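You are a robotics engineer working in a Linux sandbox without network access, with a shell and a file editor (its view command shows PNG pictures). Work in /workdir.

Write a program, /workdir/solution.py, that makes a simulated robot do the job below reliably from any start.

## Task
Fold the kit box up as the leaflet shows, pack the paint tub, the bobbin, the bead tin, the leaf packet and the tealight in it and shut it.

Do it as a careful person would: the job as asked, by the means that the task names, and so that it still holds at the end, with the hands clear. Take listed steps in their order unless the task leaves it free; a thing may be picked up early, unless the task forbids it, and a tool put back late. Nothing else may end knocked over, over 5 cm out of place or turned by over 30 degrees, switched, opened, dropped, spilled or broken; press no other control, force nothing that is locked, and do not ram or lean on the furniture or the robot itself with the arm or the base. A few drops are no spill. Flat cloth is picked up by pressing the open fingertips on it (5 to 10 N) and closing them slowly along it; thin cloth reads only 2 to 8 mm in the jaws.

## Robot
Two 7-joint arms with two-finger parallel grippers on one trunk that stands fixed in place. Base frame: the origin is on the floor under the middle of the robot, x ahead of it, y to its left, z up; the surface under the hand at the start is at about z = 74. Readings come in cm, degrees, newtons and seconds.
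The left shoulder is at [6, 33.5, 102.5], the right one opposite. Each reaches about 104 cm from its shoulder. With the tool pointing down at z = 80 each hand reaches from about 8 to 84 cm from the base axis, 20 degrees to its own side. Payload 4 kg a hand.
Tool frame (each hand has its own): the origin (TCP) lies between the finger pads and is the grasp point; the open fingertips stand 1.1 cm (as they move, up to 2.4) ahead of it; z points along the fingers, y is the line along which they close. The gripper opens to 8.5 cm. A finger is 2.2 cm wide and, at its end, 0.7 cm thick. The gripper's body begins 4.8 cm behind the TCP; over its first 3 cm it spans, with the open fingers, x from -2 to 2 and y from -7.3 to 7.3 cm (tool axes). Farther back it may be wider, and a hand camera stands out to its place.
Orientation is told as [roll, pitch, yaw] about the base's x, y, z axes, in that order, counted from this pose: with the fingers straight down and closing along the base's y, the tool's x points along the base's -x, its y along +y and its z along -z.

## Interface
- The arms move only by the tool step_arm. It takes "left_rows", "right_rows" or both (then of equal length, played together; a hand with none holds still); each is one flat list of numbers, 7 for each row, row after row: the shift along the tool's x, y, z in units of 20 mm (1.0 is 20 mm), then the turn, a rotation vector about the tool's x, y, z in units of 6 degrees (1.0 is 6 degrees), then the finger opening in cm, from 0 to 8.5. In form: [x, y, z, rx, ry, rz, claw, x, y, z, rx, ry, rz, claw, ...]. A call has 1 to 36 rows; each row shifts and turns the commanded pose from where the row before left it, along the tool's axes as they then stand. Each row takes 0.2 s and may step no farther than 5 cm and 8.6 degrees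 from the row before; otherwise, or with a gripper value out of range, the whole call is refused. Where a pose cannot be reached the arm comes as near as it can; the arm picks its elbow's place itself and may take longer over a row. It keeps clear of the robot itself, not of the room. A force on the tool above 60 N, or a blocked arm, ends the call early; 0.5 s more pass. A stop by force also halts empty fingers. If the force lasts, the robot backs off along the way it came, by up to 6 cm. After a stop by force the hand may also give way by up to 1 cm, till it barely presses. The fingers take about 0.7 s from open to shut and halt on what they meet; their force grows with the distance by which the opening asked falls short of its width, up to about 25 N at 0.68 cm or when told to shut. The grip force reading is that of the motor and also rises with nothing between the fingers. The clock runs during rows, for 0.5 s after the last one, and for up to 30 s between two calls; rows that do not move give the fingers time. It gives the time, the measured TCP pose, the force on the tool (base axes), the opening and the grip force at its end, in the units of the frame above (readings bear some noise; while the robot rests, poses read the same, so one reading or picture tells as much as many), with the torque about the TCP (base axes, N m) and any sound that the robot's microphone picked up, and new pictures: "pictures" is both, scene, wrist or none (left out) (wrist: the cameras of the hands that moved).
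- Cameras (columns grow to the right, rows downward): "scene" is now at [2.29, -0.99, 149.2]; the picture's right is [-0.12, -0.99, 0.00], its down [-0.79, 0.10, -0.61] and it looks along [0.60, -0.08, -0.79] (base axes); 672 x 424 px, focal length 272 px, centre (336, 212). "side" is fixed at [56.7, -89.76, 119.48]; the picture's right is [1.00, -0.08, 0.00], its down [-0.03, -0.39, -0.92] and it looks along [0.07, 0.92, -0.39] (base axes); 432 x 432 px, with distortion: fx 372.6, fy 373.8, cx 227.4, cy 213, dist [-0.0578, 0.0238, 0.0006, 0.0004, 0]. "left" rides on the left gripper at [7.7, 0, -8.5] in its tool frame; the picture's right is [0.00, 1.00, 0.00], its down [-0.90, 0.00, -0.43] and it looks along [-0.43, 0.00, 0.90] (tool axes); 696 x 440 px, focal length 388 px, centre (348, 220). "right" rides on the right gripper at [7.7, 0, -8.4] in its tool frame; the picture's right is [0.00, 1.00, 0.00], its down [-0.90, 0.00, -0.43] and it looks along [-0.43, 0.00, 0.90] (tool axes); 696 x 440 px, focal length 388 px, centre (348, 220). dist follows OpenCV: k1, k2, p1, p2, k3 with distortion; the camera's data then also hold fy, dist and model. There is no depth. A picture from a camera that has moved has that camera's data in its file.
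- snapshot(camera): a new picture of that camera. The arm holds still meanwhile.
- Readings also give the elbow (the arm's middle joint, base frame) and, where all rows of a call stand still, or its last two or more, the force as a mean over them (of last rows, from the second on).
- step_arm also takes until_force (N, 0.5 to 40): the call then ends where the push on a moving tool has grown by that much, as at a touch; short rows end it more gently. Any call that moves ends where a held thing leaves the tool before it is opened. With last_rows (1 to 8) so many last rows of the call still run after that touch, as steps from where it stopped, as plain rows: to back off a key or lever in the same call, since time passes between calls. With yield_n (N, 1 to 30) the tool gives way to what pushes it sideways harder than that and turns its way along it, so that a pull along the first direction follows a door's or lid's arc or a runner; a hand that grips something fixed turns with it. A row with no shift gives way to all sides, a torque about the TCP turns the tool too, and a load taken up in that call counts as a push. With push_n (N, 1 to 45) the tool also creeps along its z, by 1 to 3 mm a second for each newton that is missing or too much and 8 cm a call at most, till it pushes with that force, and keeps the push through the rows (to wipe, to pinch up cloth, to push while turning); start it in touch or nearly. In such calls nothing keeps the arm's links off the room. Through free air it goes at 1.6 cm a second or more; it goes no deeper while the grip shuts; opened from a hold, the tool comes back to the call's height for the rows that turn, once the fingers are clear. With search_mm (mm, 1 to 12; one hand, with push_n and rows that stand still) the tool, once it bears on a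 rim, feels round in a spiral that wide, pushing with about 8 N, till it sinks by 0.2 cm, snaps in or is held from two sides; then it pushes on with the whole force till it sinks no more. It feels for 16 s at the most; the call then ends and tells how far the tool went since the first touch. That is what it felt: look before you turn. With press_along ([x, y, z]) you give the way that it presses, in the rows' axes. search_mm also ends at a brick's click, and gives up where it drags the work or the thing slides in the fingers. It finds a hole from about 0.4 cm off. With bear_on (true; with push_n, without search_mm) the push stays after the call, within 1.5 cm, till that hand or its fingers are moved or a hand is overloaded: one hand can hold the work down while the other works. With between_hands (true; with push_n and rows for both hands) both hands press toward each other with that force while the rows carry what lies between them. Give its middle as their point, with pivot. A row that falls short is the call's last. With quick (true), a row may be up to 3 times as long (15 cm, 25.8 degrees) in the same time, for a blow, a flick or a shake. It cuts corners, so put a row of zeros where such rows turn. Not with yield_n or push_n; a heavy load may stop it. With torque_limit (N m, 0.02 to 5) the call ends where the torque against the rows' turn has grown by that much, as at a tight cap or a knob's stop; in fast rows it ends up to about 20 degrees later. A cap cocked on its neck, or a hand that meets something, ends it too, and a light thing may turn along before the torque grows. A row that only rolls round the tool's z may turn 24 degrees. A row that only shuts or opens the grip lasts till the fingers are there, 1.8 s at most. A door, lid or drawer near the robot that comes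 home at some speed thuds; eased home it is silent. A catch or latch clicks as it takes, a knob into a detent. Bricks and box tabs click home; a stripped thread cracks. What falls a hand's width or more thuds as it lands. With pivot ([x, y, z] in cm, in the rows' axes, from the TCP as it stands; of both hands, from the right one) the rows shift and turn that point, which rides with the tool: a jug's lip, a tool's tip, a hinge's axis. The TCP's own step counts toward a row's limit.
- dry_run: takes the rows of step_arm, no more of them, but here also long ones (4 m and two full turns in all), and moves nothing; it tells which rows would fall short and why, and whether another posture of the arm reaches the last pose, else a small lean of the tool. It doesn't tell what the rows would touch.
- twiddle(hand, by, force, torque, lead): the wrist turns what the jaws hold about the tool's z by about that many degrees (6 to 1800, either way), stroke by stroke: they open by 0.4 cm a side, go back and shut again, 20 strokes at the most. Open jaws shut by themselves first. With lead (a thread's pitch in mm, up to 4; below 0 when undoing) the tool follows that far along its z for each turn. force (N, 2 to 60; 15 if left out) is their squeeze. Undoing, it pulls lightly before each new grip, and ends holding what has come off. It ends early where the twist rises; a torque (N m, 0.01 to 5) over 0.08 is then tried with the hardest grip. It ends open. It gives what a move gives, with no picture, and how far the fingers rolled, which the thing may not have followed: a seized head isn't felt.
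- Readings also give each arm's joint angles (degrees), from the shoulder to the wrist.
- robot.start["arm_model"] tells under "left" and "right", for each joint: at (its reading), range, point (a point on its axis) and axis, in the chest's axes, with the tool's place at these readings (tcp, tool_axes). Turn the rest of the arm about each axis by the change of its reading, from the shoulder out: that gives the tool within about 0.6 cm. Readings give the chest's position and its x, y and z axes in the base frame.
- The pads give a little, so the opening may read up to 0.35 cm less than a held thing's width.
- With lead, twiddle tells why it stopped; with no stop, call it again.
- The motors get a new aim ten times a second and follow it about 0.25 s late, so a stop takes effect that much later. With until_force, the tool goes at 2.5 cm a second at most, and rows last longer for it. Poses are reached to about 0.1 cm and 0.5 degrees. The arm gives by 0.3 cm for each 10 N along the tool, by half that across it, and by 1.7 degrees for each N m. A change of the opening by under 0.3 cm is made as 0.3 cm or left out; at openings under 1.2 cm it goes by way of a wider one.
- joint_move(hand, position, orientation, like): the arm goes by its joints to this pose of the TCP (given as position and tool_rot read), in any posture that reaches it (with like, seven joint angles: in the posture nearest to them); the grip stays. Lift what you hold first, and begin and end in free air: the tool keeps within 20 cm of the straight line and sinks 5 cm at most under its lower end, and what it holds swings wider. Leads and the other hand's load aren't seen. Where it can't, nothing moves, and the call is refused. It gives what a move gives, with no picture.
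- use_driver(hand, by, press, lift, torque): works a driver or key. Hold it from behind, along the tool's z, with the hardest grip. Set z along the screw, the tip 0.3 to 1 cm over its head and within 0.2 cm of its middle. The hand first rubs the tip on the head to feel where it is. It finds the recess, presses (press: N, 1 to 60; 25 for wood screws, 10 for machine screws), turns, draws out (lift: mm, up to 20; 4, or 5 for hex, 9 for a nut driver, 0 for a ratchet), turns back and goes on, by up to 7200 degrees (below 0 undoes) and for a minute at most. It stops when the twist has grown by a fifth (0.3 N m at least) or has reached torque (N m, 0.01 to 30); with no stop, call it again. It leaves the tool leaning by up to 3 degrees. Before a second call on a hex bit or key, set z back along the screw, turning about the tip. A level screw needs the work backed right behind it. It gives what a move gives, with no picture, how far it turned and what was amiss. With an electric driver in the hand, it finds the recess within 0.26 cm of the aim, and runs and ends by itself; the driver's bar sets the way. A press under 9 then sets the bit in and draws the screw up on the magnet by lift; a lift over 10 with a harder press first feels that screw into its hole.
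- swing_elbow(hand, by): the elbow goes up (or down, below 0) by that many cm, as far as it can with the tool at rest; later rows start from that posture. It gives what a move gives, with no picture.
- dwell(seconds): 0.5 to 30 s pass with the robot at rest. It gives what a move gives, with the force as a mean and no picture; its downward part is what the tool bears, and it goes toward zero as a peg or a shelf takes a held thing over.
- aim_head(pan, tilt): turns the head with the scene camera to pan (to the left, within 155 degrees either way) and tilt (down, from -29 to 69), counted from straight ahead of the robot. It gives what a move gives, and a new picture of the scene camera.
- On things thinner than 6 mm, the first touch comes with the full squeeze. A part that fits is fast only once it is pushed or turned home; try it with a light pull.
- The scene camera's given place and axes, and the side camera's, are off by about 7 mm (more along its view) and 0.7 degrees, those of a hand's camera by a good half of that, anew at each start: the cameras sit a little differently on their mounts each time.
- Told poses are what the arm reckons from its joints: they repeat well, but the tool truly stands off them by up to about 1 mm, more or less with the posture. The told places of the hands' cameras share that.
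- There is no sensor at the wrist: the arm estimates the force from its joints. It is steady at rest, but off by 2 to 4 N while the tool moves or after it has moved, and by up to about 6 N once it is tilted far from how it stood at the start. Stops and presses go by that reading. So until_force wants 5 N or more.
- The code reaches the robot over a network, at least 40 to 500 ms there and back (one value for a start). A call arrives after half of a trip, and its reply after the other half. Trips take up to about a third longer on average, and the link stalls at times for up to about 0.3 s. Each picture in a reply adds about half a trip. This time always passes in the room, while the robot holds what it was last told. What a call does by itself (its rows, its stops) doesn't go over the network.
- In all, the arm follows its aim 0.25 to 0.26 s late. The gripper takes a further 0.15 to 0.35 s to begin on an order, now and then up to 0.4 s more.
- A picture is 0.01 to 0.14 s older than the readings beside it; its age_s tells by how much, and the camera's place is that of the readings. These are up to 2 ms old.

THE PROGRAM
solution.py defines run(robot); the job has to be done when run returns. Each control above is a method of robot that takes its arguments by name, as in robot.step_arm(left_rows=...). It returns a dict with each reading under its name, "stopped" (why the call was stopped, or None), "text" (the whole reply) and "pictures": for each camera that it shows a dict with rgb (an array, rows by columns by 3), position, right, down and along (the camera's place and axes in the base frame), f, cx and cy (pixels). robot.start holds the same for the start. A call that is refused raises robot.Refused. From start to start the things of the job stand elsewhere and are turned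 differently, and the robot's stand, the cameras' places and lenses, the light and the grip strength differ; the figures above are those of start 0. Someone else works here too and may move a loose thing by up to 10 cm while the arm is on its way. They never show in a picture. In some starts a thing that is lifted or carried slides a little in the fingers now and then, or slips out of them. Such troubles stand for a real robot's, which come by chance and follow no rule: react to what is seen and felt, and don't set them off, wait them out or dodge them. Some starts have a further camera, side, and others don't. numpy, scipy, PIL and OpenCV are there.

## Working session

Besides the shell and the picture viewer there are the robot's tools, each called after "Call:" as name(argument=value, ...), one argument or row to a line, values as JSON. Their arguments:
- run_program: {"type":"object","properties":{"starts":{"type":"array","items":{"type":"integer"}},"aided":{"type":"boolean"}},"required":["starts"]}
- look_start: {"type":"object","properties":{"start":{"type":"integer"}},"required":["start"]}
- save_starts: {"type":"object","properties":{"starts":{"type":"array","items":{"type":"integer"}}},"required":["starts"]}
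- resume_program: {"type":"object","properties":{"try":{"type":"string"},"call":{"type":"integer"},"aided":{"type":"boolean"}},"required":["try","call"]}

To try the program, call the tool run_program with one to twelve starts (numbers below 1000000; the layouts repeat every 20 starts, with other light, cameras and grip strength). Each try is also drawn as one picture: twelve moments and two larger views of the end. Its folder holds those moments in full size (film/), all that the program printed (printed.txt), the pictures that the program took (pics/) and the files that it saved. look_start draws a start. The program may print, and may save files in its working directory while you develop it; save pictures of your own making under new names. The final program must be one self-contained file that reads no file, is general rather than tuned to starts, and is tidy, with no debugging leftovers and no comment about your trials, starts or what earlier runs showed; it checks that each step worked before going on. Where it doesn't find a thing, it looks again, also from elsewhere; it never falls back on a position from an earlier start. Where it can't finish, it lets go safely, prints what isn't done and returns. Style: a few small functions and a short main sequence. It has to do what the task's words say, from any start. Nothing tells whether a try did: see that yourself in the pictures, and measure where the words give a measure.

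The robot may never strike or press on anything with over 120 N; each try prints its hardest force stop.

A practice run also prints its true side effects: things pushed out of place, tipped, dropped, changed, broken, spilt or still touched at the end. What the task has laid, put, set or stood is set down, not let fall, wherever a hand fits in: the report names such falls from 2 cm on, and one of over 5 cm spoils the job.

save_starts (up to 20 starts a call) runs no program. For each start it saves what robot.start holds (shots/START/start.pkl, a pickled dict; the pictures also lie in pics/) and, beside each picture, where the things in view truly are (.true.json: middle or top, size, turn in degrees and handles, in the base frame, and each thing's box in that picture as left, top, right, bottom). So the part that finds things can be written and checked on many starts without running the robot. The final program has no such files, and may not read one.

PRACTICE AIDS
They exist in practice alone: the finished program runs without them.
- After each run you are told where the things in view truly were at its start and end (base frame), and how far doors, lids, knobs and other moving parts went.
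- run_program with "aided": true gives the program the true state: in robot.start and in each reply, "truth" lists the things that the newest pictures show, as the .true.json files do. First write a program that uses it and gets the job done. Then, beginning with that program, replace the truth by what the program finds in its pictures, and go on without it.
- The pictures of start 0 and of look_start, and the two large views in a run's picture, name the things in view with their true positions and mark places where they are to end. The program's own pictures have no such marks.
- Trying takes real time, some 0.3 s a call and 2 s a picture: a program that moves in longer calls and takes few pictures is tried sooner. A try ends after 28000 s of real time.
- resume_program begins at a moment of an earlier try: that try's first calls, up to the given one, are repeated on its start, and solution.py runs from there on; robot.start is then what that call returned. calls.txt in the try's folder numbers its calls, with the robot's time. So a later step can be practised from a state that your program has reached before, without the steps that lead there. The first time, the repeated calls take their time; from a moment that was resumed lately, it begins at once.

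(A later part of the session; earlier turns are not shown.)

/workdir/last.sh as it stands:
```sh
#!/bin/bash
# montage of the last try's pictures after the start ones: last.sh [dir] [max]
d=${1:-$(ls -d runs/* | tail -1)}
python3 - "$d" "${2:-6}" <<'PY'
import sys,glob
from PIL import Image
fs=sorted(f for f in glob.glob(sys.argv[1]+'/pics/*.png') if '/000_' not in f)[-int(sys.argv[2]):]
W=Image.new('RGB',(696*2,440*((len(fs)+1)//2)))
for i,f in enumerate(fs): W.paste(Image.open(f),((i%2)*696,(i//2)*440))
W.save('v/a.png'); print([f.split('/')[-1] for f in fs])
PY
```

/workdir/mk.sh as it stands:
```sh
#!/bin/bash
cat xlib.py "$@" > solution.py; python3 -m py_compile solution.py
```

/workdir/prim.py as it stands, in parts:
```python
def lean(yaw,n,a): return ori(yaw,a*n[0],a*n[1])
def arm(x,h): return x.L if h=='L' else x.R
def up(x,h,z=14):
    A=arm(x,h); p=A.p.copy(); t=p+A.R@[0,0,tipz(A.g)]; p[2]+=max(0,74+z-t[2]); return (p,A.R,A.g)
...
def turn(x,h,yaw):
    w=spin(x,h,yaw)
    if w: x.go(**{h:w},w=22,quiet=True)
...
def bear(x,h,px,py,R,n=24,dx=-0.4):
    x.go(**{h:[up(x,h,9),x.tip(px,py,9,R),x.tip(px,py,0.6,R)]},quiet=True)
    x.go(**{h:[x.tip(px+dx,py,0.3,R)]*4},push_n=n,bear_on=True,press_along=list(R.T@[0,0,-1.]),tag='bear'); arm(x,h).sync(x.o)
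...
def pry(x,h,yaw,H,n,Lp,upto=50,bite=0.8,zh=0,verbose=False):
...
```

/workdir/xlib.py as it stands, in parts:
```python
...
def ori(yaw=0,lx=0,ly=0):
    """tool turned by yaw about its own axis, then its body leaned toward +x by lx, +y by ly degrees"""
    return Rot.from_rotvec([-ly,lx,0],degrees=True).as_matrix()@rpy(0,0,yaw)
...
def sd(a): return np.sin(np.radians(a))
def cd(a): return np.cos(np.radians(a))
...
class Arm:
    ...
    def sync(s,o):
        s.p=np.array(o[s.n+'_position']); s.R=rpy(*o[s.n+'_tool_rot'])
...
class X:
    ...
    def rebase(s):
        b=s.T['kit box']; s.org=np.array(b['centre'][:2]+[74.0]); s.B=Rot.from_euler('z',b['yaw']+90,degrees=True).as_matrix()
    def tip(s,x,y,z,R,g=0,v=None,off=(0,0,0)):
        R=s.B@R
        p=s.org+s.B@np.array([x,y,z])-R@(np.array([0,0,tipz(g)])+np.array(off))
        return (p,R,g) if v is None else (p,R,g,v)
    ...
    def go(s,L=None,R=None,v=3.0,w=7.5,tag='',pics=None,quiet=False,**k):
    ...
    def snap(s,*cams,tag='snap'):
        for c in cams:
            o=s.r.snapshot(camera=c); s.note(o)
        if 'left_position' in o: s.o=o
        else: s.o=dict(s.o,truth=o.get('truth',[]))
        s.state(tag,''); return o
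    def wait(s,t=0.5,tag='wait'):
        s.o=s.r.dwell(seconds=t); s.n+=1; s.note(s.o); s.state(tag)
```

View /workdir/v/a.png

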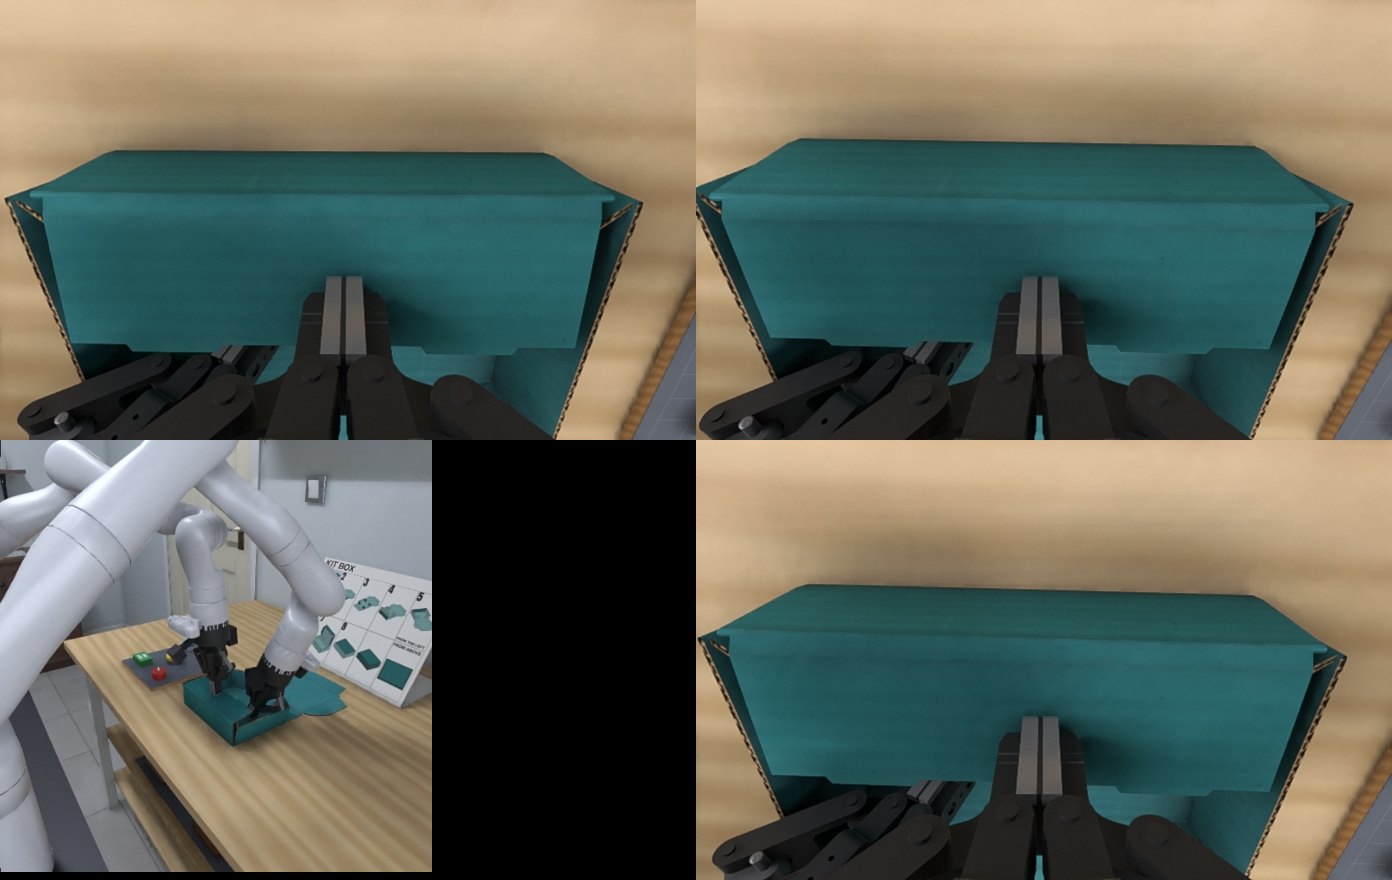

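```bash
cd /workdir
grep -l "RS=1[4-7]" runs/*/log.txt; grep -h "RS=1[3-7]" runs/00[4-9]*/log.txt | cut -c1-200 | head -24
```

```text
runs/005_start9/log.txt
runs/008_start9/log.txt
[a20] #23 R(0.01,-9.84,1.59) e(0.0,-0.4,-0.1) F(3.5,-7.7,-2.6) g8.52 | RS=16 box(0.0,0.2,0.1) y0  
[push140] #18 R(0.02,-7.64,2.35) e(0.0,-0.1,0.3) F(-1.6,-5.2,4.5) | RS=136 RFE=-2 RBE=-2 box(0.2,0.0,0.1) y0  
[push130] #2 R(-0.00,-7.95,2.50) F(1.2,-2.4,1.5) | RS=130 RBE=-1 RFE=-1 box(0.0,-0.1,0.1) y0  
[push130] #4 R(0.00,-7.98,2.52) F(0.6,-1.9,2.3) | RS=130 RBE=-1 RFE=-1 box(0.0,-0.1,0.1) y0  
[wait30] #5 L(0.01,3.86,0.11) F(-0.1,2.6,13.1) R(0.02,-7.99,2.51) F(0.9,-1.6,2.5) | RS=130 RBE=-1 RFE=-1 box(0.0,-0.1,0.1) y0  
[push150] #7 R(0.03,-7.47,2.04) e(0.0,-0.3,0.5) F(-2.4,-7.8,11.6) | RS=141 RBE=-12 RFE=-12 box(0.0,-0.1,0.1) y0  
[push165] #9 R(0.02,-7.26,1.73) e(0.0,-0.4,1.0) F(-5.4,-10.5,23.1) | RS=148 RBE=-29 RFE=-29 box(0.0,-0.1,0.1) y0  
[push180] #11 R(0.02,-6.95,1.17) e(0.0,-0.3,1.4) F(-6.6,-8.1,30.9) | RS=161 RFE=-78 RBE=-78 box(0.1,-0.1,0.1) y0  
[push180] #13 R(0.03,-6.93,1.16) e(0.0,-0.2,1.4) F(-5.7,-8.1,30.8) | RS=161 RFE=-79 RBE=-79 box(0.1,-0.1,0.1) y0  
[wait10] #14 L(0.04,3.89,0.12) F(0.4,2.5,12.5) R(0.07,-6.89,1.16) e(0.1,-0.2,1.4) F(-4.4,-7.4,30.3) | RS=161 RFE=-79 RBE=-79 box(0.1,0.1,0.1) y0  
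```

```bash
cd /workdir; grep -A4 "wait10" runs/008_start9/log.txt | cut -c1-200; cat runs/008_start9/printed.txt | head -5; cat >> prim.py <<'E'
def fold2(x,h,yaw,H,n,Lp,upto,back=0.95,deep=1.0,verbose=False,tilt=30):
    H=np.array(H,float); n=np.array(n,float)
    def Q(r,z,t=tilt,v=None):
        R=lean(yaw,n,t); return x.tip(*(H+n*r),z,R,0,v,(0,-np.sign(R[:2,1]@n)*0.7,0))
    k=90-tilt; r=Lp-back
    def C(a,d=0):
        if a<k: return Q((Lp-0.2)*cd(a)-back*cd(k),max(0.75,0.125+(Lp-0.2)*sd(a)-back*sd(k)))
        return Q(r*cd(a)+0.125*sd(a),0.125+r*sd(a)-0.125*cd(a)-d,min(tilt,180-a))
    x.go(**{h:[Q(Lp+2,5),Q(Lp+2,5),Q(Lp+1,0.8)]},v=1.5,quiet=True)
    x.go(**{h:[C(a) for a in np.linspace(15,135,21)]},v=0.5,tag='fold')
    w=[C(a,deep*(a-135)/(upto-135)) for a in np.linspace(135,upto,9)[1:]]
    for i in (range(0,8,2) if verbose else [0]): x.go(**{h:w[i:i+2] if verbose else w},v=0.5,tag='over')
    x.go(**{h:[C(a) for a in np.linspace(upto,80,8)]+[Q(Lp*0.5+1,Lp+2)]},v=1,tag='release')
def ear2(x,h,yaw,s,e,side=84,start=-70,upto=140,r=4.2,hh=1.5):
    a=np.array([0,s*cd(side),sd(side)]); m=np.array([0,-s*sd(side),cd(side)]); H=np.array([e*6.85,s*9.65,0.125]); ex=np.array([e,0,0])
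    R=ori(yaw,0,s*10)
    def C(f,d=0,v=None):
        nn=np.array(ex*sd(f)-m*cd(f)); w=0.125+1.1*abs(nn@R[:,0])+0.8*abs(nn@R[:,1])
        return x.tip(*(H+a*(hh+d)+r*(ex*cd(f)+m*sd(f))+nn*w),R,0,v)
    x.go(**{h:[up(x,h,8),C(start,6),C(start,0.5)]},quiet=True)
    x.go(**{h:[C(f) for f in np.linspace(start,upto,22)]},v=1,tag='ear')
    x.go(**{h:[C(f) for f in np.linspace(upto,70,6)]+[C(65,6)]},v=2,tag='release')
E
cat > e10.py <<'E'
def run(robot):
    x=X(robot); T=x.tip
    x.go(L=T(0,8,12,ori(0,0,25)),R=T(0,-18,12,ori()),quiet=True,pics='both')
    bear(x,'L',0,6,ori(0,0,25)); x.rebase()
    pry(x,'R',0,(0,-9.65),(0,-1),4.85); x.rebase(); fold2(x,'R',0,(0,-9.65),(0,-1),4.85,175,deep=1.4,verbose=True)
    x.go(R=T(0,-14,14,ori()),pics='wrist',tag='look')
    x.go(L=[up(x,'L',9),T(0,15,9,ori(0,0,7))],quiet=True); turn(x,'R',-270)
    bear(x,'R',0,-5,ori(-270,0,-20)); x.rebase()
    pry(x,'L',0,(0,9.65),(0,1),4.85); x.rebase(); fold2(x,'L',0,(0,9.65),(0,1),4.85,175,deep=1.4)
    x.rebase()
    ear2(x,'L',0,1,-1); ear2(x,'L',0,1,1)
    x.go(R=[up(x,'R',10),T(0,-14,12,ori(-270))],L=T(0,10,14,ori()),quiet=True); turn(x,'R',0); turn(x,'L',270)
    bear(x,'L',0,5,ori(270,0,20)); x.rebase()
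    ear2(x,'R',0,-1,-1); ear2(x,'R',0,-1,1)
    x.go(R=up(x,'R',20),L=up(x,'L',20),pics='both'); x.snap('side')
E
./mk.sh prim.py e10.py
```

```text
[wait10] #14 L(0.04,3.89,0.12) F(0.4,2.5,12.5) R(0.07,-6.89,1.16) e(0.1,-0.2,1.4) F(-4.4,-7.4,30.3) | RS=161 RFE=-79 RBE=-79 box(0.1,0.1,0.1) y0  
[release] #15 R(-0.01,-11.98,2.79) F(0.8,1.3,0.2) | RS=96 RFE=-45 RBE=-45 box(0.1,0.1,0.1) y0  
[wait] #16 L(0.05,3.86,0.11) F(0.1,2.5,13.1) R(-0.00,-11.97,2.80) F(0.6,1.4,0.1) | RS=96 RFE=-45 RBE=-45 box(0.1,0.1,0.1) y0  
[] #17 R(0.01,-13.61,7.59) F(1.1,0.3,-2.3) | RS=96 RFE=-45 RBE=-45 box(0.1,0.1,0.1) y0  
[snap] #17 | RS=96 RFE=-45 RBE=-45 box(0.1,0.1,0.1) y0  
```

Call:
run_program(
  starts=[9],
  aided=true,
)

```text
start 9: the program ran to its end; ended at 141 s after 48 calls; force stops 0; side effects: none; picture: runs/026_start9/film.png
truly, at the start (base frame, cm): kit box middle [52.5, -18.0, 74.1], turned -90.0 degrees; paint tub middle [61.0, 16.0, 76.4], turned -90.0 degrees; kit box inside top [52.7, -18.0, 74.3], turned -90.0 degrees; bobbin middle [61.0, 6.0, 76.1], turned -90.0 degrees; bead tin middle [53.5, 11.0, 76.0], turned -90.0 degrees; leaf packet middle [46.0, 16.0, 75.9], turned -90.0 degrees; tealight middle [46.0, 5.5, 76.4], turned -90.0 degrees; kit box right side middle [52.5, -30.1, 74.1], turned to 0.0 degrees (shut 90.0, open 0.0); kit box right front ear middle [42.8, -30.1, 74.1], turned to -0.0 degrees (shut 90.0, open 0.0); goods work board middle [53.5, 11.0, 74.4], turned -90.0 degrees; kit box front wall middle [42.9, -18.0, 74.1], turned to -0.0 degrees (shut 90.0, open 0.0); kit box wall top middle [40.1, -18.0, 74.1], turned to -0.0 degrees (shut 90.0, open 0.0); kit box inner wall middle [37.4, -18.0, 74.1],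 turned to -0.0 degrees (shut 90.0, open 0.0); kit box right back ear middle [62.1, -30.1, 74.1], turned to 0.0 degrees (shut 90.0, open 0.0); kit box back wall middle [62.2, -18.0, 74.1], turned to -0.0 degrees (shut 90.0, open 0.0); kit box left side middle [52.5, -5.9, 74.1], turned to 0.0 degrees (shut 90.0, open 0.0)
truly, at the end (base frame, cm): kit box middle [50.3, -13.8, 74.2], turned -91.0 degrees; paint tub middle [61.0, 16.0, 76.4], turned -90.0 degrees; kit box inside top [50.5, -13.8, 74.3], turned -91.0 degrees; bobbin middle [61.0, 6.0, 76.1], turned -90.0 degrees; bead tin middle [53.5, 11.0, 76.0], turned -90.0 degrees; leaf packet middle [46.0, 16.0, 75.9], turned -90.0 degrees; tealight middle [46.0, 5.5, 76.4], turned -90.0 degrees; kit box right back ear middle [59.8, -23.1, 76.6], turned to 5.6 degrees (shut 90.0, open 0.0); kit box left back ear middle [58.1, -6.3, 77.1], turned to 73.5 degrees (shut 90.0, open 0.0); kit box left side middle [50.5, -3.6, 76.6], turned to 78.0 degrees (shut 90.0, open 0.0); kit box left front ear middle [42.8, -6.2, 77.1], turned to 73.6 degrees (shut 90.0, open 0.0); kit box right side middle [50.2, -23.3, 76.6], turned to 94.2 degrees (shut 90.0, open 0.0); kit box right front ear middle [43.6, -20.2, 76.4], turned to 94.0 degrees (shut 90.0, open 0.0); kit box right lid wing middle [69.2, -25.1, 74.2], turned to 0.0 degrees (shut 90.0, open 0.0); kit box back wall middle [60.0, -13.9, 74.2], turned to -0.0 degrees (shut 90.0, open 0.0); kit box front wall middle [40.7, -13.6, 74.2], turned to 0.2 degrees (shut 90.0, open 0.0)
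truly, parts that move: kit box right side turns from 90 (shut) to 0 (open) degrees: 0 at the start, 0 to 162 on the way, 94.2 at the end; kit box right front ear turns from 90 (shut) to 0 (open) degrees: -0 at the start, -78.9 to 94 on the way, 94 at the end; kit box front wall turns from 90 (shut) to 0 (open) degrees: -0 at the start, -0 to 0.2 on the way, 0.2 at the end; kit box wall top turns from 90 (shut) to 0 (open) degrees: -0 at the start, -0 to -0 on the way, 0 at the end; kit box inner wall turns from 90 (shut) to 0 (open) degrees: -0 at the start, -0 to -0 on the way, -0 at the end; kit box right back ear turns from 90 (shut) to 0 (open) degrees: 0 at the start, -78.9 to 28.5 on the way, 5.6 at the end; kit box back wall turns from 90 (shut) to 0 (open) degrees: -0 at the start, -0 to -0 on the way, -0 at the end; kit box left side turns from 90 (shut) to 0 (open) degrees: 0 at the start, 0 to 161.4 on the way, 78 at the end
```

```bash
cd /workdir; cat $(ls -d runs/*|tail -1)/log.txt | cut -c1-200; ./last.sh "" 4; tail -2 $(ls -d runs/*|tail -1)/calls.txt | cut -c1-100 | tr '\n' ';'
```

```text
[bear] #3 L(-0.17,5.98,0.11) e(0.2,-0.0,-0.2) F(-2.4,5.7,23.2) |  box(0.0,0.0,0.1) y0  
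z0=-0.02 r0=5.02
[pry] #7 R(-0.06,-13.90,3.18) e(-0.1,-0.8,0.1) F(0.4,-10.3,2.3) | RS=41 box(0.0,0.0,0.1) y0  
[off] #8 R(-0.05,-16.71,3.70) F(1.1,-0.4,-0.7) | RS=16 box(0.0,0.0,0.1) y0  
[fold] #10 R(0.02,-7.73,2.84) e(0.0,-0.2,0.2) F(1.9,-2.0,2.9) | RS=130 box(0.1,0.0,0.1) y0  
[over] #11 R(0.04,-7.32,2.39) e(0.0,-0.2,0.6) F(-0.1,-4.7,10.9) | RS=139 RFE=-7 RBE=-7 box(0.1,0.0,0.1) y0  
[over] #12 R(0.07,-7.02,2.02) e(0.1,-0.2,1.1) F(-2.2,-7.6,21.8) | RS=147 RFE=-26 RBE=-26 box(0.1,0.0,0.1) y0  
[over] #13 R(0.05,-6.66,1.28) e(0.0,-0.1,1.3) F(-3.9,-4.7,23.3) | RS=161 RFE=-77 RBE=-77 box(0.1,0.0,0.1) y0  
[over] #14 R(0.08,-6.65,1.24) e(0.1,-0.2,2.1) F(-8.8,-7.0,43.0) | RS=162 RFE=-79 RBE=-79 box(0.1,0.0,0.1) y0  
[release] #15 R(-0.05,-13.76,6.58) F(0.7,-0.9,-2.0) | RS=90 RFE=-40 RBE=-40 box(0.1,-0.1,0.1) y0  
[look] #16 R(-0.04,-14.15,13.95) F(1.9,-0.3,-0.1) |  box(0.1,-0.1,0.1) y0  
[] #17 L(-0.20,14.97,7.44) e(-0.2,-0.1,-1.6) F(0.4,-0.3,0.5) |  box(0.0,0.0,0.1) y0  
[bear] #20 R(0.00,-5.17,0.61) e(0.4,-0.2,0.3) F(1.3,-2.6,23.3) |  box(0.1,-0.1,0.1) y0  
[] #21 L(-0.25,16.26,-0.17) e(-0.2,0.0,-0.7) F(-4.0,3.6,17.9) |  box(0.0,0.0,0.1) y0  
z0=-0.16 r0=4.90
[pry] #24 L(0.13,13.87,2.99) e(0.1,0.8,0.0) F(-1.2,11.3,3.6) | LS=41 box(0.0,0.0,0.1) y0  
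[off] #25 L(0.02,16.67,3.75) F(-0.4,-1.4,1.5) | LS=16 box(0.0,0.0,0.1) y0  
[fold] #27 L(0.09,7.63,2.85) e(0.1,0.0,0.2) F(-0.7,1.0,3.8) | LS=129 box(0.0,0.0,0.1) y0  
[over] #28 L(0.11,6.45,1.17) e(0.1,-0.0,2.0) F(-9.2,9.4,29.9) | LS=161 LFE=-78 LBE=-78 box(0.0,0.0,0.1) y-1  
[release] #29 L(-0.00,13.71,6.52) F(1.3,-1.5,-0.8) | LS=86 LFE=-39 LBE=-39 box(0.0,0.0,0.1) y-1  
[ear] #31 L(-4.56,6.06,2.04) F(-0.9,-0.7,0.8) | LS=82 LFE=143 box(0.0,0.0,0.1) y-1  
[release] #32 L(-9.91,7.26,7.96) F(2.3,-1.2,-0.4) | LFE=74 box(0.0,0.0,0.1) y-1  
[ear] #34 L(4.62,5.97,1.95) F(1.0,-1.9,0.5) | LS=79 LBE=137 box(0.0,0.0,0.1) y0  
[release] #35 L(9.92,7.20,7.87) F(-0.8,-0.6,-1.7) | LS=78 LBE=74 box(0.0,0.0,0.1) y0  
[] #36 L(0.00,9.92,13.96) F(0.3,0.1,0.0) R(-0.20,-13.96,10.78) e(-0.2,0.0,-1.2) F(1.2,-0.9,-1.7) |  box(-0.1,0.0,0.2) y-1  
[] #37 R(-0.27,-13.91,10.72) e(-0.2,0.1,-1.3) F(1.8,0.5,-0.5) |  box(-0.1,0.0,0.2) y-1  
[bear] #40 L(-0.02,4.95,0.48) e(0.4,-0.0,0.2) F(-3.2,4.7,24.3) |  box(-0.1,0.0,0.1) y-1  
[] #41 R(-7.30,-14.29,0.49) e(-0.3,-0.0,-1.2) F(1.7,-0.6,-0.9) |  box(0.0,0.0,0.1) y-1  
[ear] #42 R(-5.35,-5.88,0.94) e(-0.7,0.2,-1.1) F(-9.2,-1.5,5.4) | RS=94 RFE=94 box(1.6,-0.2,0.1) y8  
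[release] #43 R(-10.26,-7.09,6.70) e(-0.3,0.2,-1.2) F(0.4,-0.6,-0.6) |  box(1.6,-0.2,0.1) y8  
[] #44 R(6.46,-14.12,0.20) e(-0.4,0.2,-1.4) F(1.2,-1.0,-0.1) |  box(1.6,-0.2,0.1) y8  
[ear] #45 R(4.85,-6.70,0.50) e(0.3,-0.6,-1.5) F(13.9,-10.7,-2.4) | RBE=28 box(-2.6,4.2,0.2) y-3  
[release] #46 R(9.56,-7.11,6.42) e(-0.4,0.2,-1.5) F(1.1,-0.2,-2.4) |  box(-2.0,4.3,0.1) y-1  
[] #47 L(-0.13,4.79,18.41) e(-0.2,-0.2,-1.6) F(-0.1,-1.2,-0.5) R(9.77,-7.09,18.49) e(-0.1,0.2,-1.5) F(1.2,0.4,-0.7) | RBE=6 box(-2.2,4.3,0.2) y-1  
[snap] #47 |  box(-2.2,4.3,0.2) y-1  
['064_left.png', '064_right.png', '064_scene.png', '065_side.png']
47 140.2 s step_arm;48 141.0 s snapshot;
```

```bash
cd /workdir
cat >> prim.py <<'E'
def unbear(x,h,z=10):
    x.go(**{h:up(x,h,z+1.5)},quiet=2); arm(x,h).sync(x.o)
E
python3 - <<'E'
s=open('/workdir/prim.py').read()
s=s.replace("def fold2(x,h,yaw,H,n,Lp,upto,back=0.95,deep=1.0,verbose=False,tilt=30):","def fold2(x,h,yaw,H,n,Lp,upto,back=0.95,deep=1.0,verbose=False,tilt=30,dwell=0):")
s=s.replace("    x.go(**{h:[C(a) for a in np.linspace(upto,80,8)]","    if dwell: x.wait(dwell)\n    x.go(**{h:[C(a) for a in np.linspace(upto,80,8)]")
open('/workdir/prim.py','w').write(s)
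E
cat > e10.py <<'E'
def run(robot):
    x=X(robot); T=x.tip
    x.go(L=T(0,8,12,ori(0,0,25)),R=T(0,-18,12,ori()),quiet=True,pics='both')
    bear(x,'L',0,6,ori(0,0,25)); x.rebase()
    pry(x,'R',0,(0,-9.65),(0,-1),4.85); x.rebase(); fold2(x,'R',0,(0,-9.65),(0,-1),4.85,170,deep=1.2,dwell=2)
    x.go(R=T(0,-14,14,ori()),pics='wrist',tag='look'); x.wait(8)
    unbear(x,'L'); x.go(L=T(0,15,9,ori(0,0,7)),quiet=True); turn(x,'R',-270)
    bear(x,'R',0,-5,ori(-270,0,-20)); x.rebase()
    pry(x,'L',0,(0,9.65),(0,1),4.85); x.rebase(); fold2(x,'L',0,(0,9.65),(0,1),4.85,170,deep=1.2,dwell=6); x.wait(8)
    x.rebase()
    ear2(x,'L',0,1,-1,88); ear2(x,'L',0,1,1,88)
    unbear(x,'R'); x.go(R=T(0,-14,12,ori(-270)),L=T(0,10,14,ori()),quiet=True); turn(x,'R',0); turn(x,'L',270)
    bear(x,'L',0,5,ori(270,0,20)); x.rebase()
    ear2(x,'R',0,-1,-1,88); ear2(x,'R',0,-1,1,88)
    unbear(x,'L'); x.go(R=up(x,'R',20),L=up(x,'L',20),pics='both'); x.snap('side')
E
./mk.sh prim.py e10.py
```

```text
(no output)
```

Call:
run_program(
  starts=[9],
  aided=true,
)

```text
start 9: the program ran to its end; ended at 167 s after 52 calls; force stops 0; side effects: none; picture: runs/027_start9/film.png
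truly, at the start (base frame, cm): kit box middle [52.5, -18.0, 74.1], turned -90.0 degrees; paint tub middle [61.0, 16.0, 76.4], turned -90.0 degrees; kit box inside top [52.7, -18.0, 74.3], turned -90.0 degrees; bobbin middle [61.0, 6.0, 76.1], turned -90.0 degrees; bead tin middle [53.5, 11.0, 76.0], turned -90.0 degrees; leaf packet middle [46.0, 16.0, 75.9], turned -90.0 degrees; tealight middle [46.0, 5.5, 76.4], turned -90.0 degrees; kit box right side middle [52.5, -30.1, 74.1], turned to 0.0 degrees (shut 90.0, open 0.0); kit box right front ear middle [42.8, -30.1, 74.1], turned to -0.0 degrees (shut 90.0, open 0.0); goods work board middle [53.5, 11.0, 74.4], turned -90.0 degrees; kit box front wall middle [42.9, -18.0, 74.1], turned to -0.0 degrees (shut 90.0, open 0.0); kit box wall top middle [40.1, -18.0, 74.1], turned to -0.0 degrees (shut 90.0, open 0.0); kit box inner wall middle [37.4, -18.0, 74.1], turned to -0.0 degrees (shut 90.0, open 0.0); kit box right back ear middle [62.1, -30.1, 74.1], turned to 0.0 degrees (shut 90.0, open 0.0); kit box back wall middle [62.2, -18.0, 74.1], turned to -0.0 degrees (shut 90.0, open 0.0); kit box left side middle [52.5, -5.9, 74.1], turned to 0.0 degrees (shut 90.0, open 0.0)
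truly, at the end (base frame, cm): kit box middle [55.9, -24.1, 74.2], turned -93.0 degrees; paint tub middle [61.0, 16.0, 76.4], turned -90.0 degrees; kit box inside top [56.0, -24.1, 74.3], turned -93.0 degrees; bobbin middle [61.0, 6.0, 76.1], turned -90.0 degrees; bead tin middle [53.5, 11.0, 76.0], turned -90.0 degrees; leaf packet middle [46.0, 16.0, 75.9], turned -90.0 degrees; tealight middle [46.0, 5.5, 76.4], turned -90.0 degrees; kit box left side middle [56.4, -14.7, 76.6], turned to 95.1 degrees (shut 90.0, open 0.0); kit box left front ear middle [46.7, -14.0, 76.6], turned to -2.6 degrees (shut 90.0, open 0.0); kit box right back ear middle [64.7, -36.7, 74.2], turned to 1.2 degrees (shut 90.0, open 0.0); kit box back wall middle [65.5, -24.6, 74.2], turned to 0.0 degrees (shut 90.0, open 0.0); kit box left back ear middle [65.3, -13.3, 76.8], turned to -43.9 degrees (shut 90.0, open 0.0); kit box right lid wing middle [74.2, -36.2, 74.2], turned to 0.0 degrees (shut 90.0, open 0.0); kit box right side middle [55.2, -36.2, 74.2], turned to 0.0 degrees (shut 90.0, open 0.0); kit box lid middle [74.6, -25.2, 74.2], turned to -0.0 degrees (shut 90.0, open 0.0); kit box front wall middle [46.3, -23.5, 74.2], turned to 0.0 degrees (shut 90.0, open 0.0)
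truly, parts that move: kit box right side turns from 90 (shut) to 0 (open) degrees: 0 at the start, 0 to 1.2 on the way, 0 at the end; kit box right front ear turns from 90 (shut) to 0 (open) degrees: -0 at the start, -0 to -0 on the way, 0 at the end; kit box front wall turns from 90 (shut) to 0 (open) degrees: -0 at the start, -2.3 to -0 on the way, 0 at the end; kit box wall top turns from 90 (shut) to 0 (open) degrees: -0 at the start, -0.2 to 1.8 on the way, -0.1 at the end; kit box inner wall turns from 90 (shut) to 0 (open) degrees: -0 at the start, -0 to 1.3 on the way, 1.2 at the end; kit box right back ear turns from 90 (shut) to 0 (open) degrees: 0 at the start, 0 to 1.3 on the way, 1.2 at the end; kit box back wall turns from 90 (shut) to 0 (open) degrees: -0 at the start, -0 to 0.6 on the way, 0 at the end; kit box left side turns from 90 (shut) to 0 (open) degrees: 0 at the start, 0 to 161.1 on the way, 95.1 at the end
```

```bash
cd /workdir; cat $(ls -d runs/*|tail -1)/log.txt | cut -c1-200; ./last.sh "" 4; tail -2 $(ls -d runs/*|tail -1)/calls.txt | cut -c1-100 | tr '\n' ';'
```

```text
[bear] #3 L(-0.08,6.04,0.10) e(0.3,0.1,-0.2) F(-3.4,5.3,21.8) |  box(0.0,0.0,0.1) y0  
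z0=-0.03 r0=5.65
[pry] #7 R(0.00,-13.70,3.07) F(1.2,-1.3,-0.5) | RS=1 box(0.0,0.0,0.1) y0  
[off] #8 R(0.07,-16.73,3.68) F(0.4,-0.4,-0.3) |  box(0.0,0.0,0.1) y0  
[fold] #10 R(0.10,-7.60,2.63) F(0.6,-0.4,-1.1) | RS=-0 box(0.1,-0.1,0.1) y0  
[over] #11 R(0.07,-6.64,0.25) e(0.1,-0.1,0.7) F(-1.7,-3.7,10.0) |  box(0.1,-0.1,0.1) y0  
[wait] #12 L(-0.05,5.96,0.12) F(-3.0,4.2,23.0) R(0.08,-6.64,0.25) e(0.1,-0.1,0.7) F(-1.4,-3.9,10.1) |  box(0.1,-0.1,0.1) y0  
[release] #13 R(0.07,-13.70,6.53) F(1.4,-0.8,-1.8) |  box(0.1,-0.1,0.1) y0  
[look] #14 R(0.06,-14.10,13.98) F(1.7,0.0,-2.2) |  box(0.1,-0.1,0.1) y0  
[wait] #15 L(-0.02,5.92,0.12) F(-2.6,3.8,22.8) R(0.05,-14.10,13.99) F(1.6,0.0,-2.0) |  box(0.1,-0.1,0.1) y0  
[bear] #20 R(0.10,-5.08,0.60) e(0.5,-0.1,0.3) F(0.5,-1.3,25.1) |  box(0.0,-0.1,0.1) y0  
z0=-0.16 r0=4.85
[pry] #24 L(0.10,13.68,3.13) e(0.1,0.7,0.2) F(-1.9,10.5,4.9) | LS=43 box(0.1,0.0,0.1) y0  
[off] #25 L(-0.02,16.72,3.75) F(-2.1,-1.3,0.6) | LS=17 box(0.1,0.0,0.1) y0  
[fold] #27 L(0.09,7.55,2.88) e(0.1,-0.0,0.3) F(0.1,2.1,2.0) | LS=129 box(0.0,-0.1,0.1) y0  
[over] #28 L(0.08,6.49,1.52) e(0.1,0.0,1.9) F(-5.1,5.9,21.2) | LS=156 LFE=-56 LBE=-56 box(0.0,-0.1,0.1) y0  
[wait] #29 L(0.11,6.31,1.20) e(0.1,-0.2,1.6) F(-4.3,5.2,20.6) R(0.01,-5.05,0.61) F(0.8,-2.8,24.5) | LS=161 LFE=-79 LBE=-79 box(0.0,-0.1,0.1) y0  
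[release] #30 L(-0.02,13.74,6.57) F(0.9,-0.9,-0.1) | LS=95 LFE=-44 LBE=-44 box(0.0,-0.1,0.1) y0  
[wait] #31 L(-0.03,13.73,6.50) F(0.8,-1.1,-0.2) R(0.02,-5.05,0.61) F(0.3,-2.2,25.3) |  box(0.0,-0.1,0.1) y0  
[ear] #33 L(-5.37,6.48,1.68) e(-0.8,0.6,-0.1) F(-10.6,11.4,4.9) | LS=99 LFE=24 RBE=1 FW=-2 WT=2 IW=1 box(3.6,-4.1,0.2) y-9 tilt1  
[release] #34 L(-9.90,6.76,7.78) F(0.2,-0.4,-0.6) | LS=94 LFE=5 FW=0 WT=0 box(3.1,-4.1,0.1) y-6  
[ear] #36 L(4.55,6.00,1.80) F(0.1,-1.4,0.1) | LS=105 box(3.1,-4.1,0.1) y-6  
[release] #37 L(9.94,6.77,7.75) F(0.4,-0.3,-0.4) | LS=95 box(3.1,-4.0,0.1) y-6  
[bear] #43 L(-0.12,5.06,0.26) e(0.3,0.1,-0.0) F(-4.9,6.3,24.0) | LFE=-3 box(3.3,-5.9,0.2) y-3  
[ear] #45 R(-4.61,-5.89,1.84) F(1.2,0.3,0.2) |  box(0.0,0.0,0.2) y-3  
[release] #46 R(-9.97,-6.79,7.80) F(0.9,0.1,-1.0) |  box(0.0,0.0,0.2) y-3  
[ear] #48 R(4.51,-5.98,1.79) F(1.4,0.5,-1.4) |  box(0.0,0.0,0.2) y-3  
[release] #49 R(9.92,-6.74,7.72) F(1.5,-1.2,-0.2) |  box(0.0,0.0,0.2) y-3  
[] #51 L(-4.16,10.73,20.06) F(-1.1,-1.0,0.2) R(9.97,-6.73,20.04) F(0.3,1.6,-0.5) |  box(0.0,0.0,0.2) y-3  
[snap] #51 |  box(0.0,0.0,0.2) y-3  
['069_left.png', '069_right.png', '069_scene.png', '070_side.png']
51 166.0 s step_arm;52 166.7 s snapshot;
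```

```bash
cd /workdir; cut -c1-170 runs/008_start9/log.txt | sed 's/[LR]([^)]*)//g; s/e([^)]*)//g' | head -14; echo; grep -h "RS=" runs/005_start9/log.txt | sed 's/[LR]([^)]*)//g; s/e([^)]*)//g' | tail -22 | cut -c1-90; awk '{printf "%s:%s ",$1,$2}' runs/026_start9/calls.txt
```

```text
[] #1  F(1.8,-0.8,-0.6) | RS=74 RBE=-1 RFE=-1 box(0.0,-0.1,0.1) y0  
[push130] #2  F(1.2,-2.4,1.5) | RS=130 RBE=-1 RFE=-1 box(0.0,-0.1,0.1) y0  
[release] #3  F(1.3,0.0,-0.2) | RS=74 RBE=-1 RFE=-1 box(0.0,-0.1,0.1) y0  
[push130] #4  F(0.6,-1.9,2.3) | RS=130 RBE=-1 RFE=-1 box(0.0,-0.1,0.1) y0  
[wait30] #5  F(-0.1,2.6,13.1)  F(0.9,-1.6,2.5) | RS=130 RBE=-1 RFE=-1 box(0.0,-0.1,0.1) y0  
[release] #6  F(0.9,0.4,-0.5) | RS=75 RBE=-1 RFE=-1 box(0.0,-0.1,0.1) y0  
[push150] #7   F(-2.4,-7.8,11.6) | RS=141 RBE=-12 RFE=-12 box(0.0,-0.1,0.1) y0  
[release] #8  F(1.6,-0.4,-1.1) | RS=80 RBE=-5 RFE=-5 box(0.0,-0.1,0.1) y0  
[push165] #9   F(-5.4,-10.5,23.1) | RS=148 RBE=-29 RFE=-29 box(0.0,-0.1,0.1) y0  
[release] #10  F(0.5,0.7,-0.5) | RS=85 RFE=-22 RBE=-22 box(0.0,-0.1,0.1) y0  
[push180] #11   F(-6.6,-8.1,30.9) | RS=161 RFE=-78 RBE=-78 box(0.1,-0.1,0.1) y0  
[release] #12  F(0.6,0.1,-1.9) | RS=91 RFE=-39 RBE=-39 box(0.1,-0.1,0.1) y0  
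[push180] #13   F(-5.7,-8.1,30.8) | RS=161 RFE=-79 RBE=-79 box(0.1,-0.1,0.1) y0  
[wait10] #14  F(0.4,2.5,12.5)   F(-4.4,-7.4,30.3) | RS=161 RFE=-79 RBE=-79 box(0.1,0.1,0.1) y0  

[a5] #20   F(1.6,-8.6,-1.1) g8.52 | RS=3 box(0.0,0.2,0.1) y0  
[a10] #21   F(2.1,-8.0,-3.0) g8.52 | RS=8 box(0.0,0.2,0.1) y0  
[a15] #22   F(2.3,-7.5,-1.7) g8.52 | RS=12 box(0.0,0.2,0.1) y0  
[a20] #23   F(3.5,-7.7,-2.6) g8.52 | RS=16 box(0.0,0.2,0.1) y0  
[a25] #24   F(2.0,-7.0,-2.5) g8.52 | RS=20 box(0.0,0.2,0.1) y0  
[a30] #25   F(0.1,-6.7,-1.9) g8.52 | RS=26 box(0.0,0.2,0.1) y0  
[a35] #26   F(2.9,-8.1,-0.4) g8.56 | RS=31 box(0.0,0.2,0.1) y0  
[a40] #27   F(2.9,-8.7,0.3) g8.56 | RS=36 box(0.0,0.2,0.1) y0  
[release] #28  F(1.8,-0.4,0.8) g8.48 | RS=12 box(0.0,0.2,0.1) y0  
[snap] #28 | RS=12 box(0.0,0.2,0.1) y0  
1:3.1 2:5.6 3:7.2 4:9.2 5:10.9 6:13.3 7:17.6 8:19.2 9:21.7 10:27.3 11:28.5 12:29.7 13:30.9 14:32.1 15:36.0 16:38.4 17:40.8 18:46.2 19:48.7 20:50.3 21:52.1 22:53.5 23:56.1 24:60.3 25:61.9 26:64.3 27:70.0 28:72.4 29:76.4 30:78.4 31:83.6 32:86.6 33:89.6 34:95.6 35:98.4 36:101.4 37:106.5 38:111.6 39:113.8 40:115.4 41:118.2 42:123.4 43:127.1 44:129.9 45:135.1 46:137.9 47:140.2 48:141.0 
```

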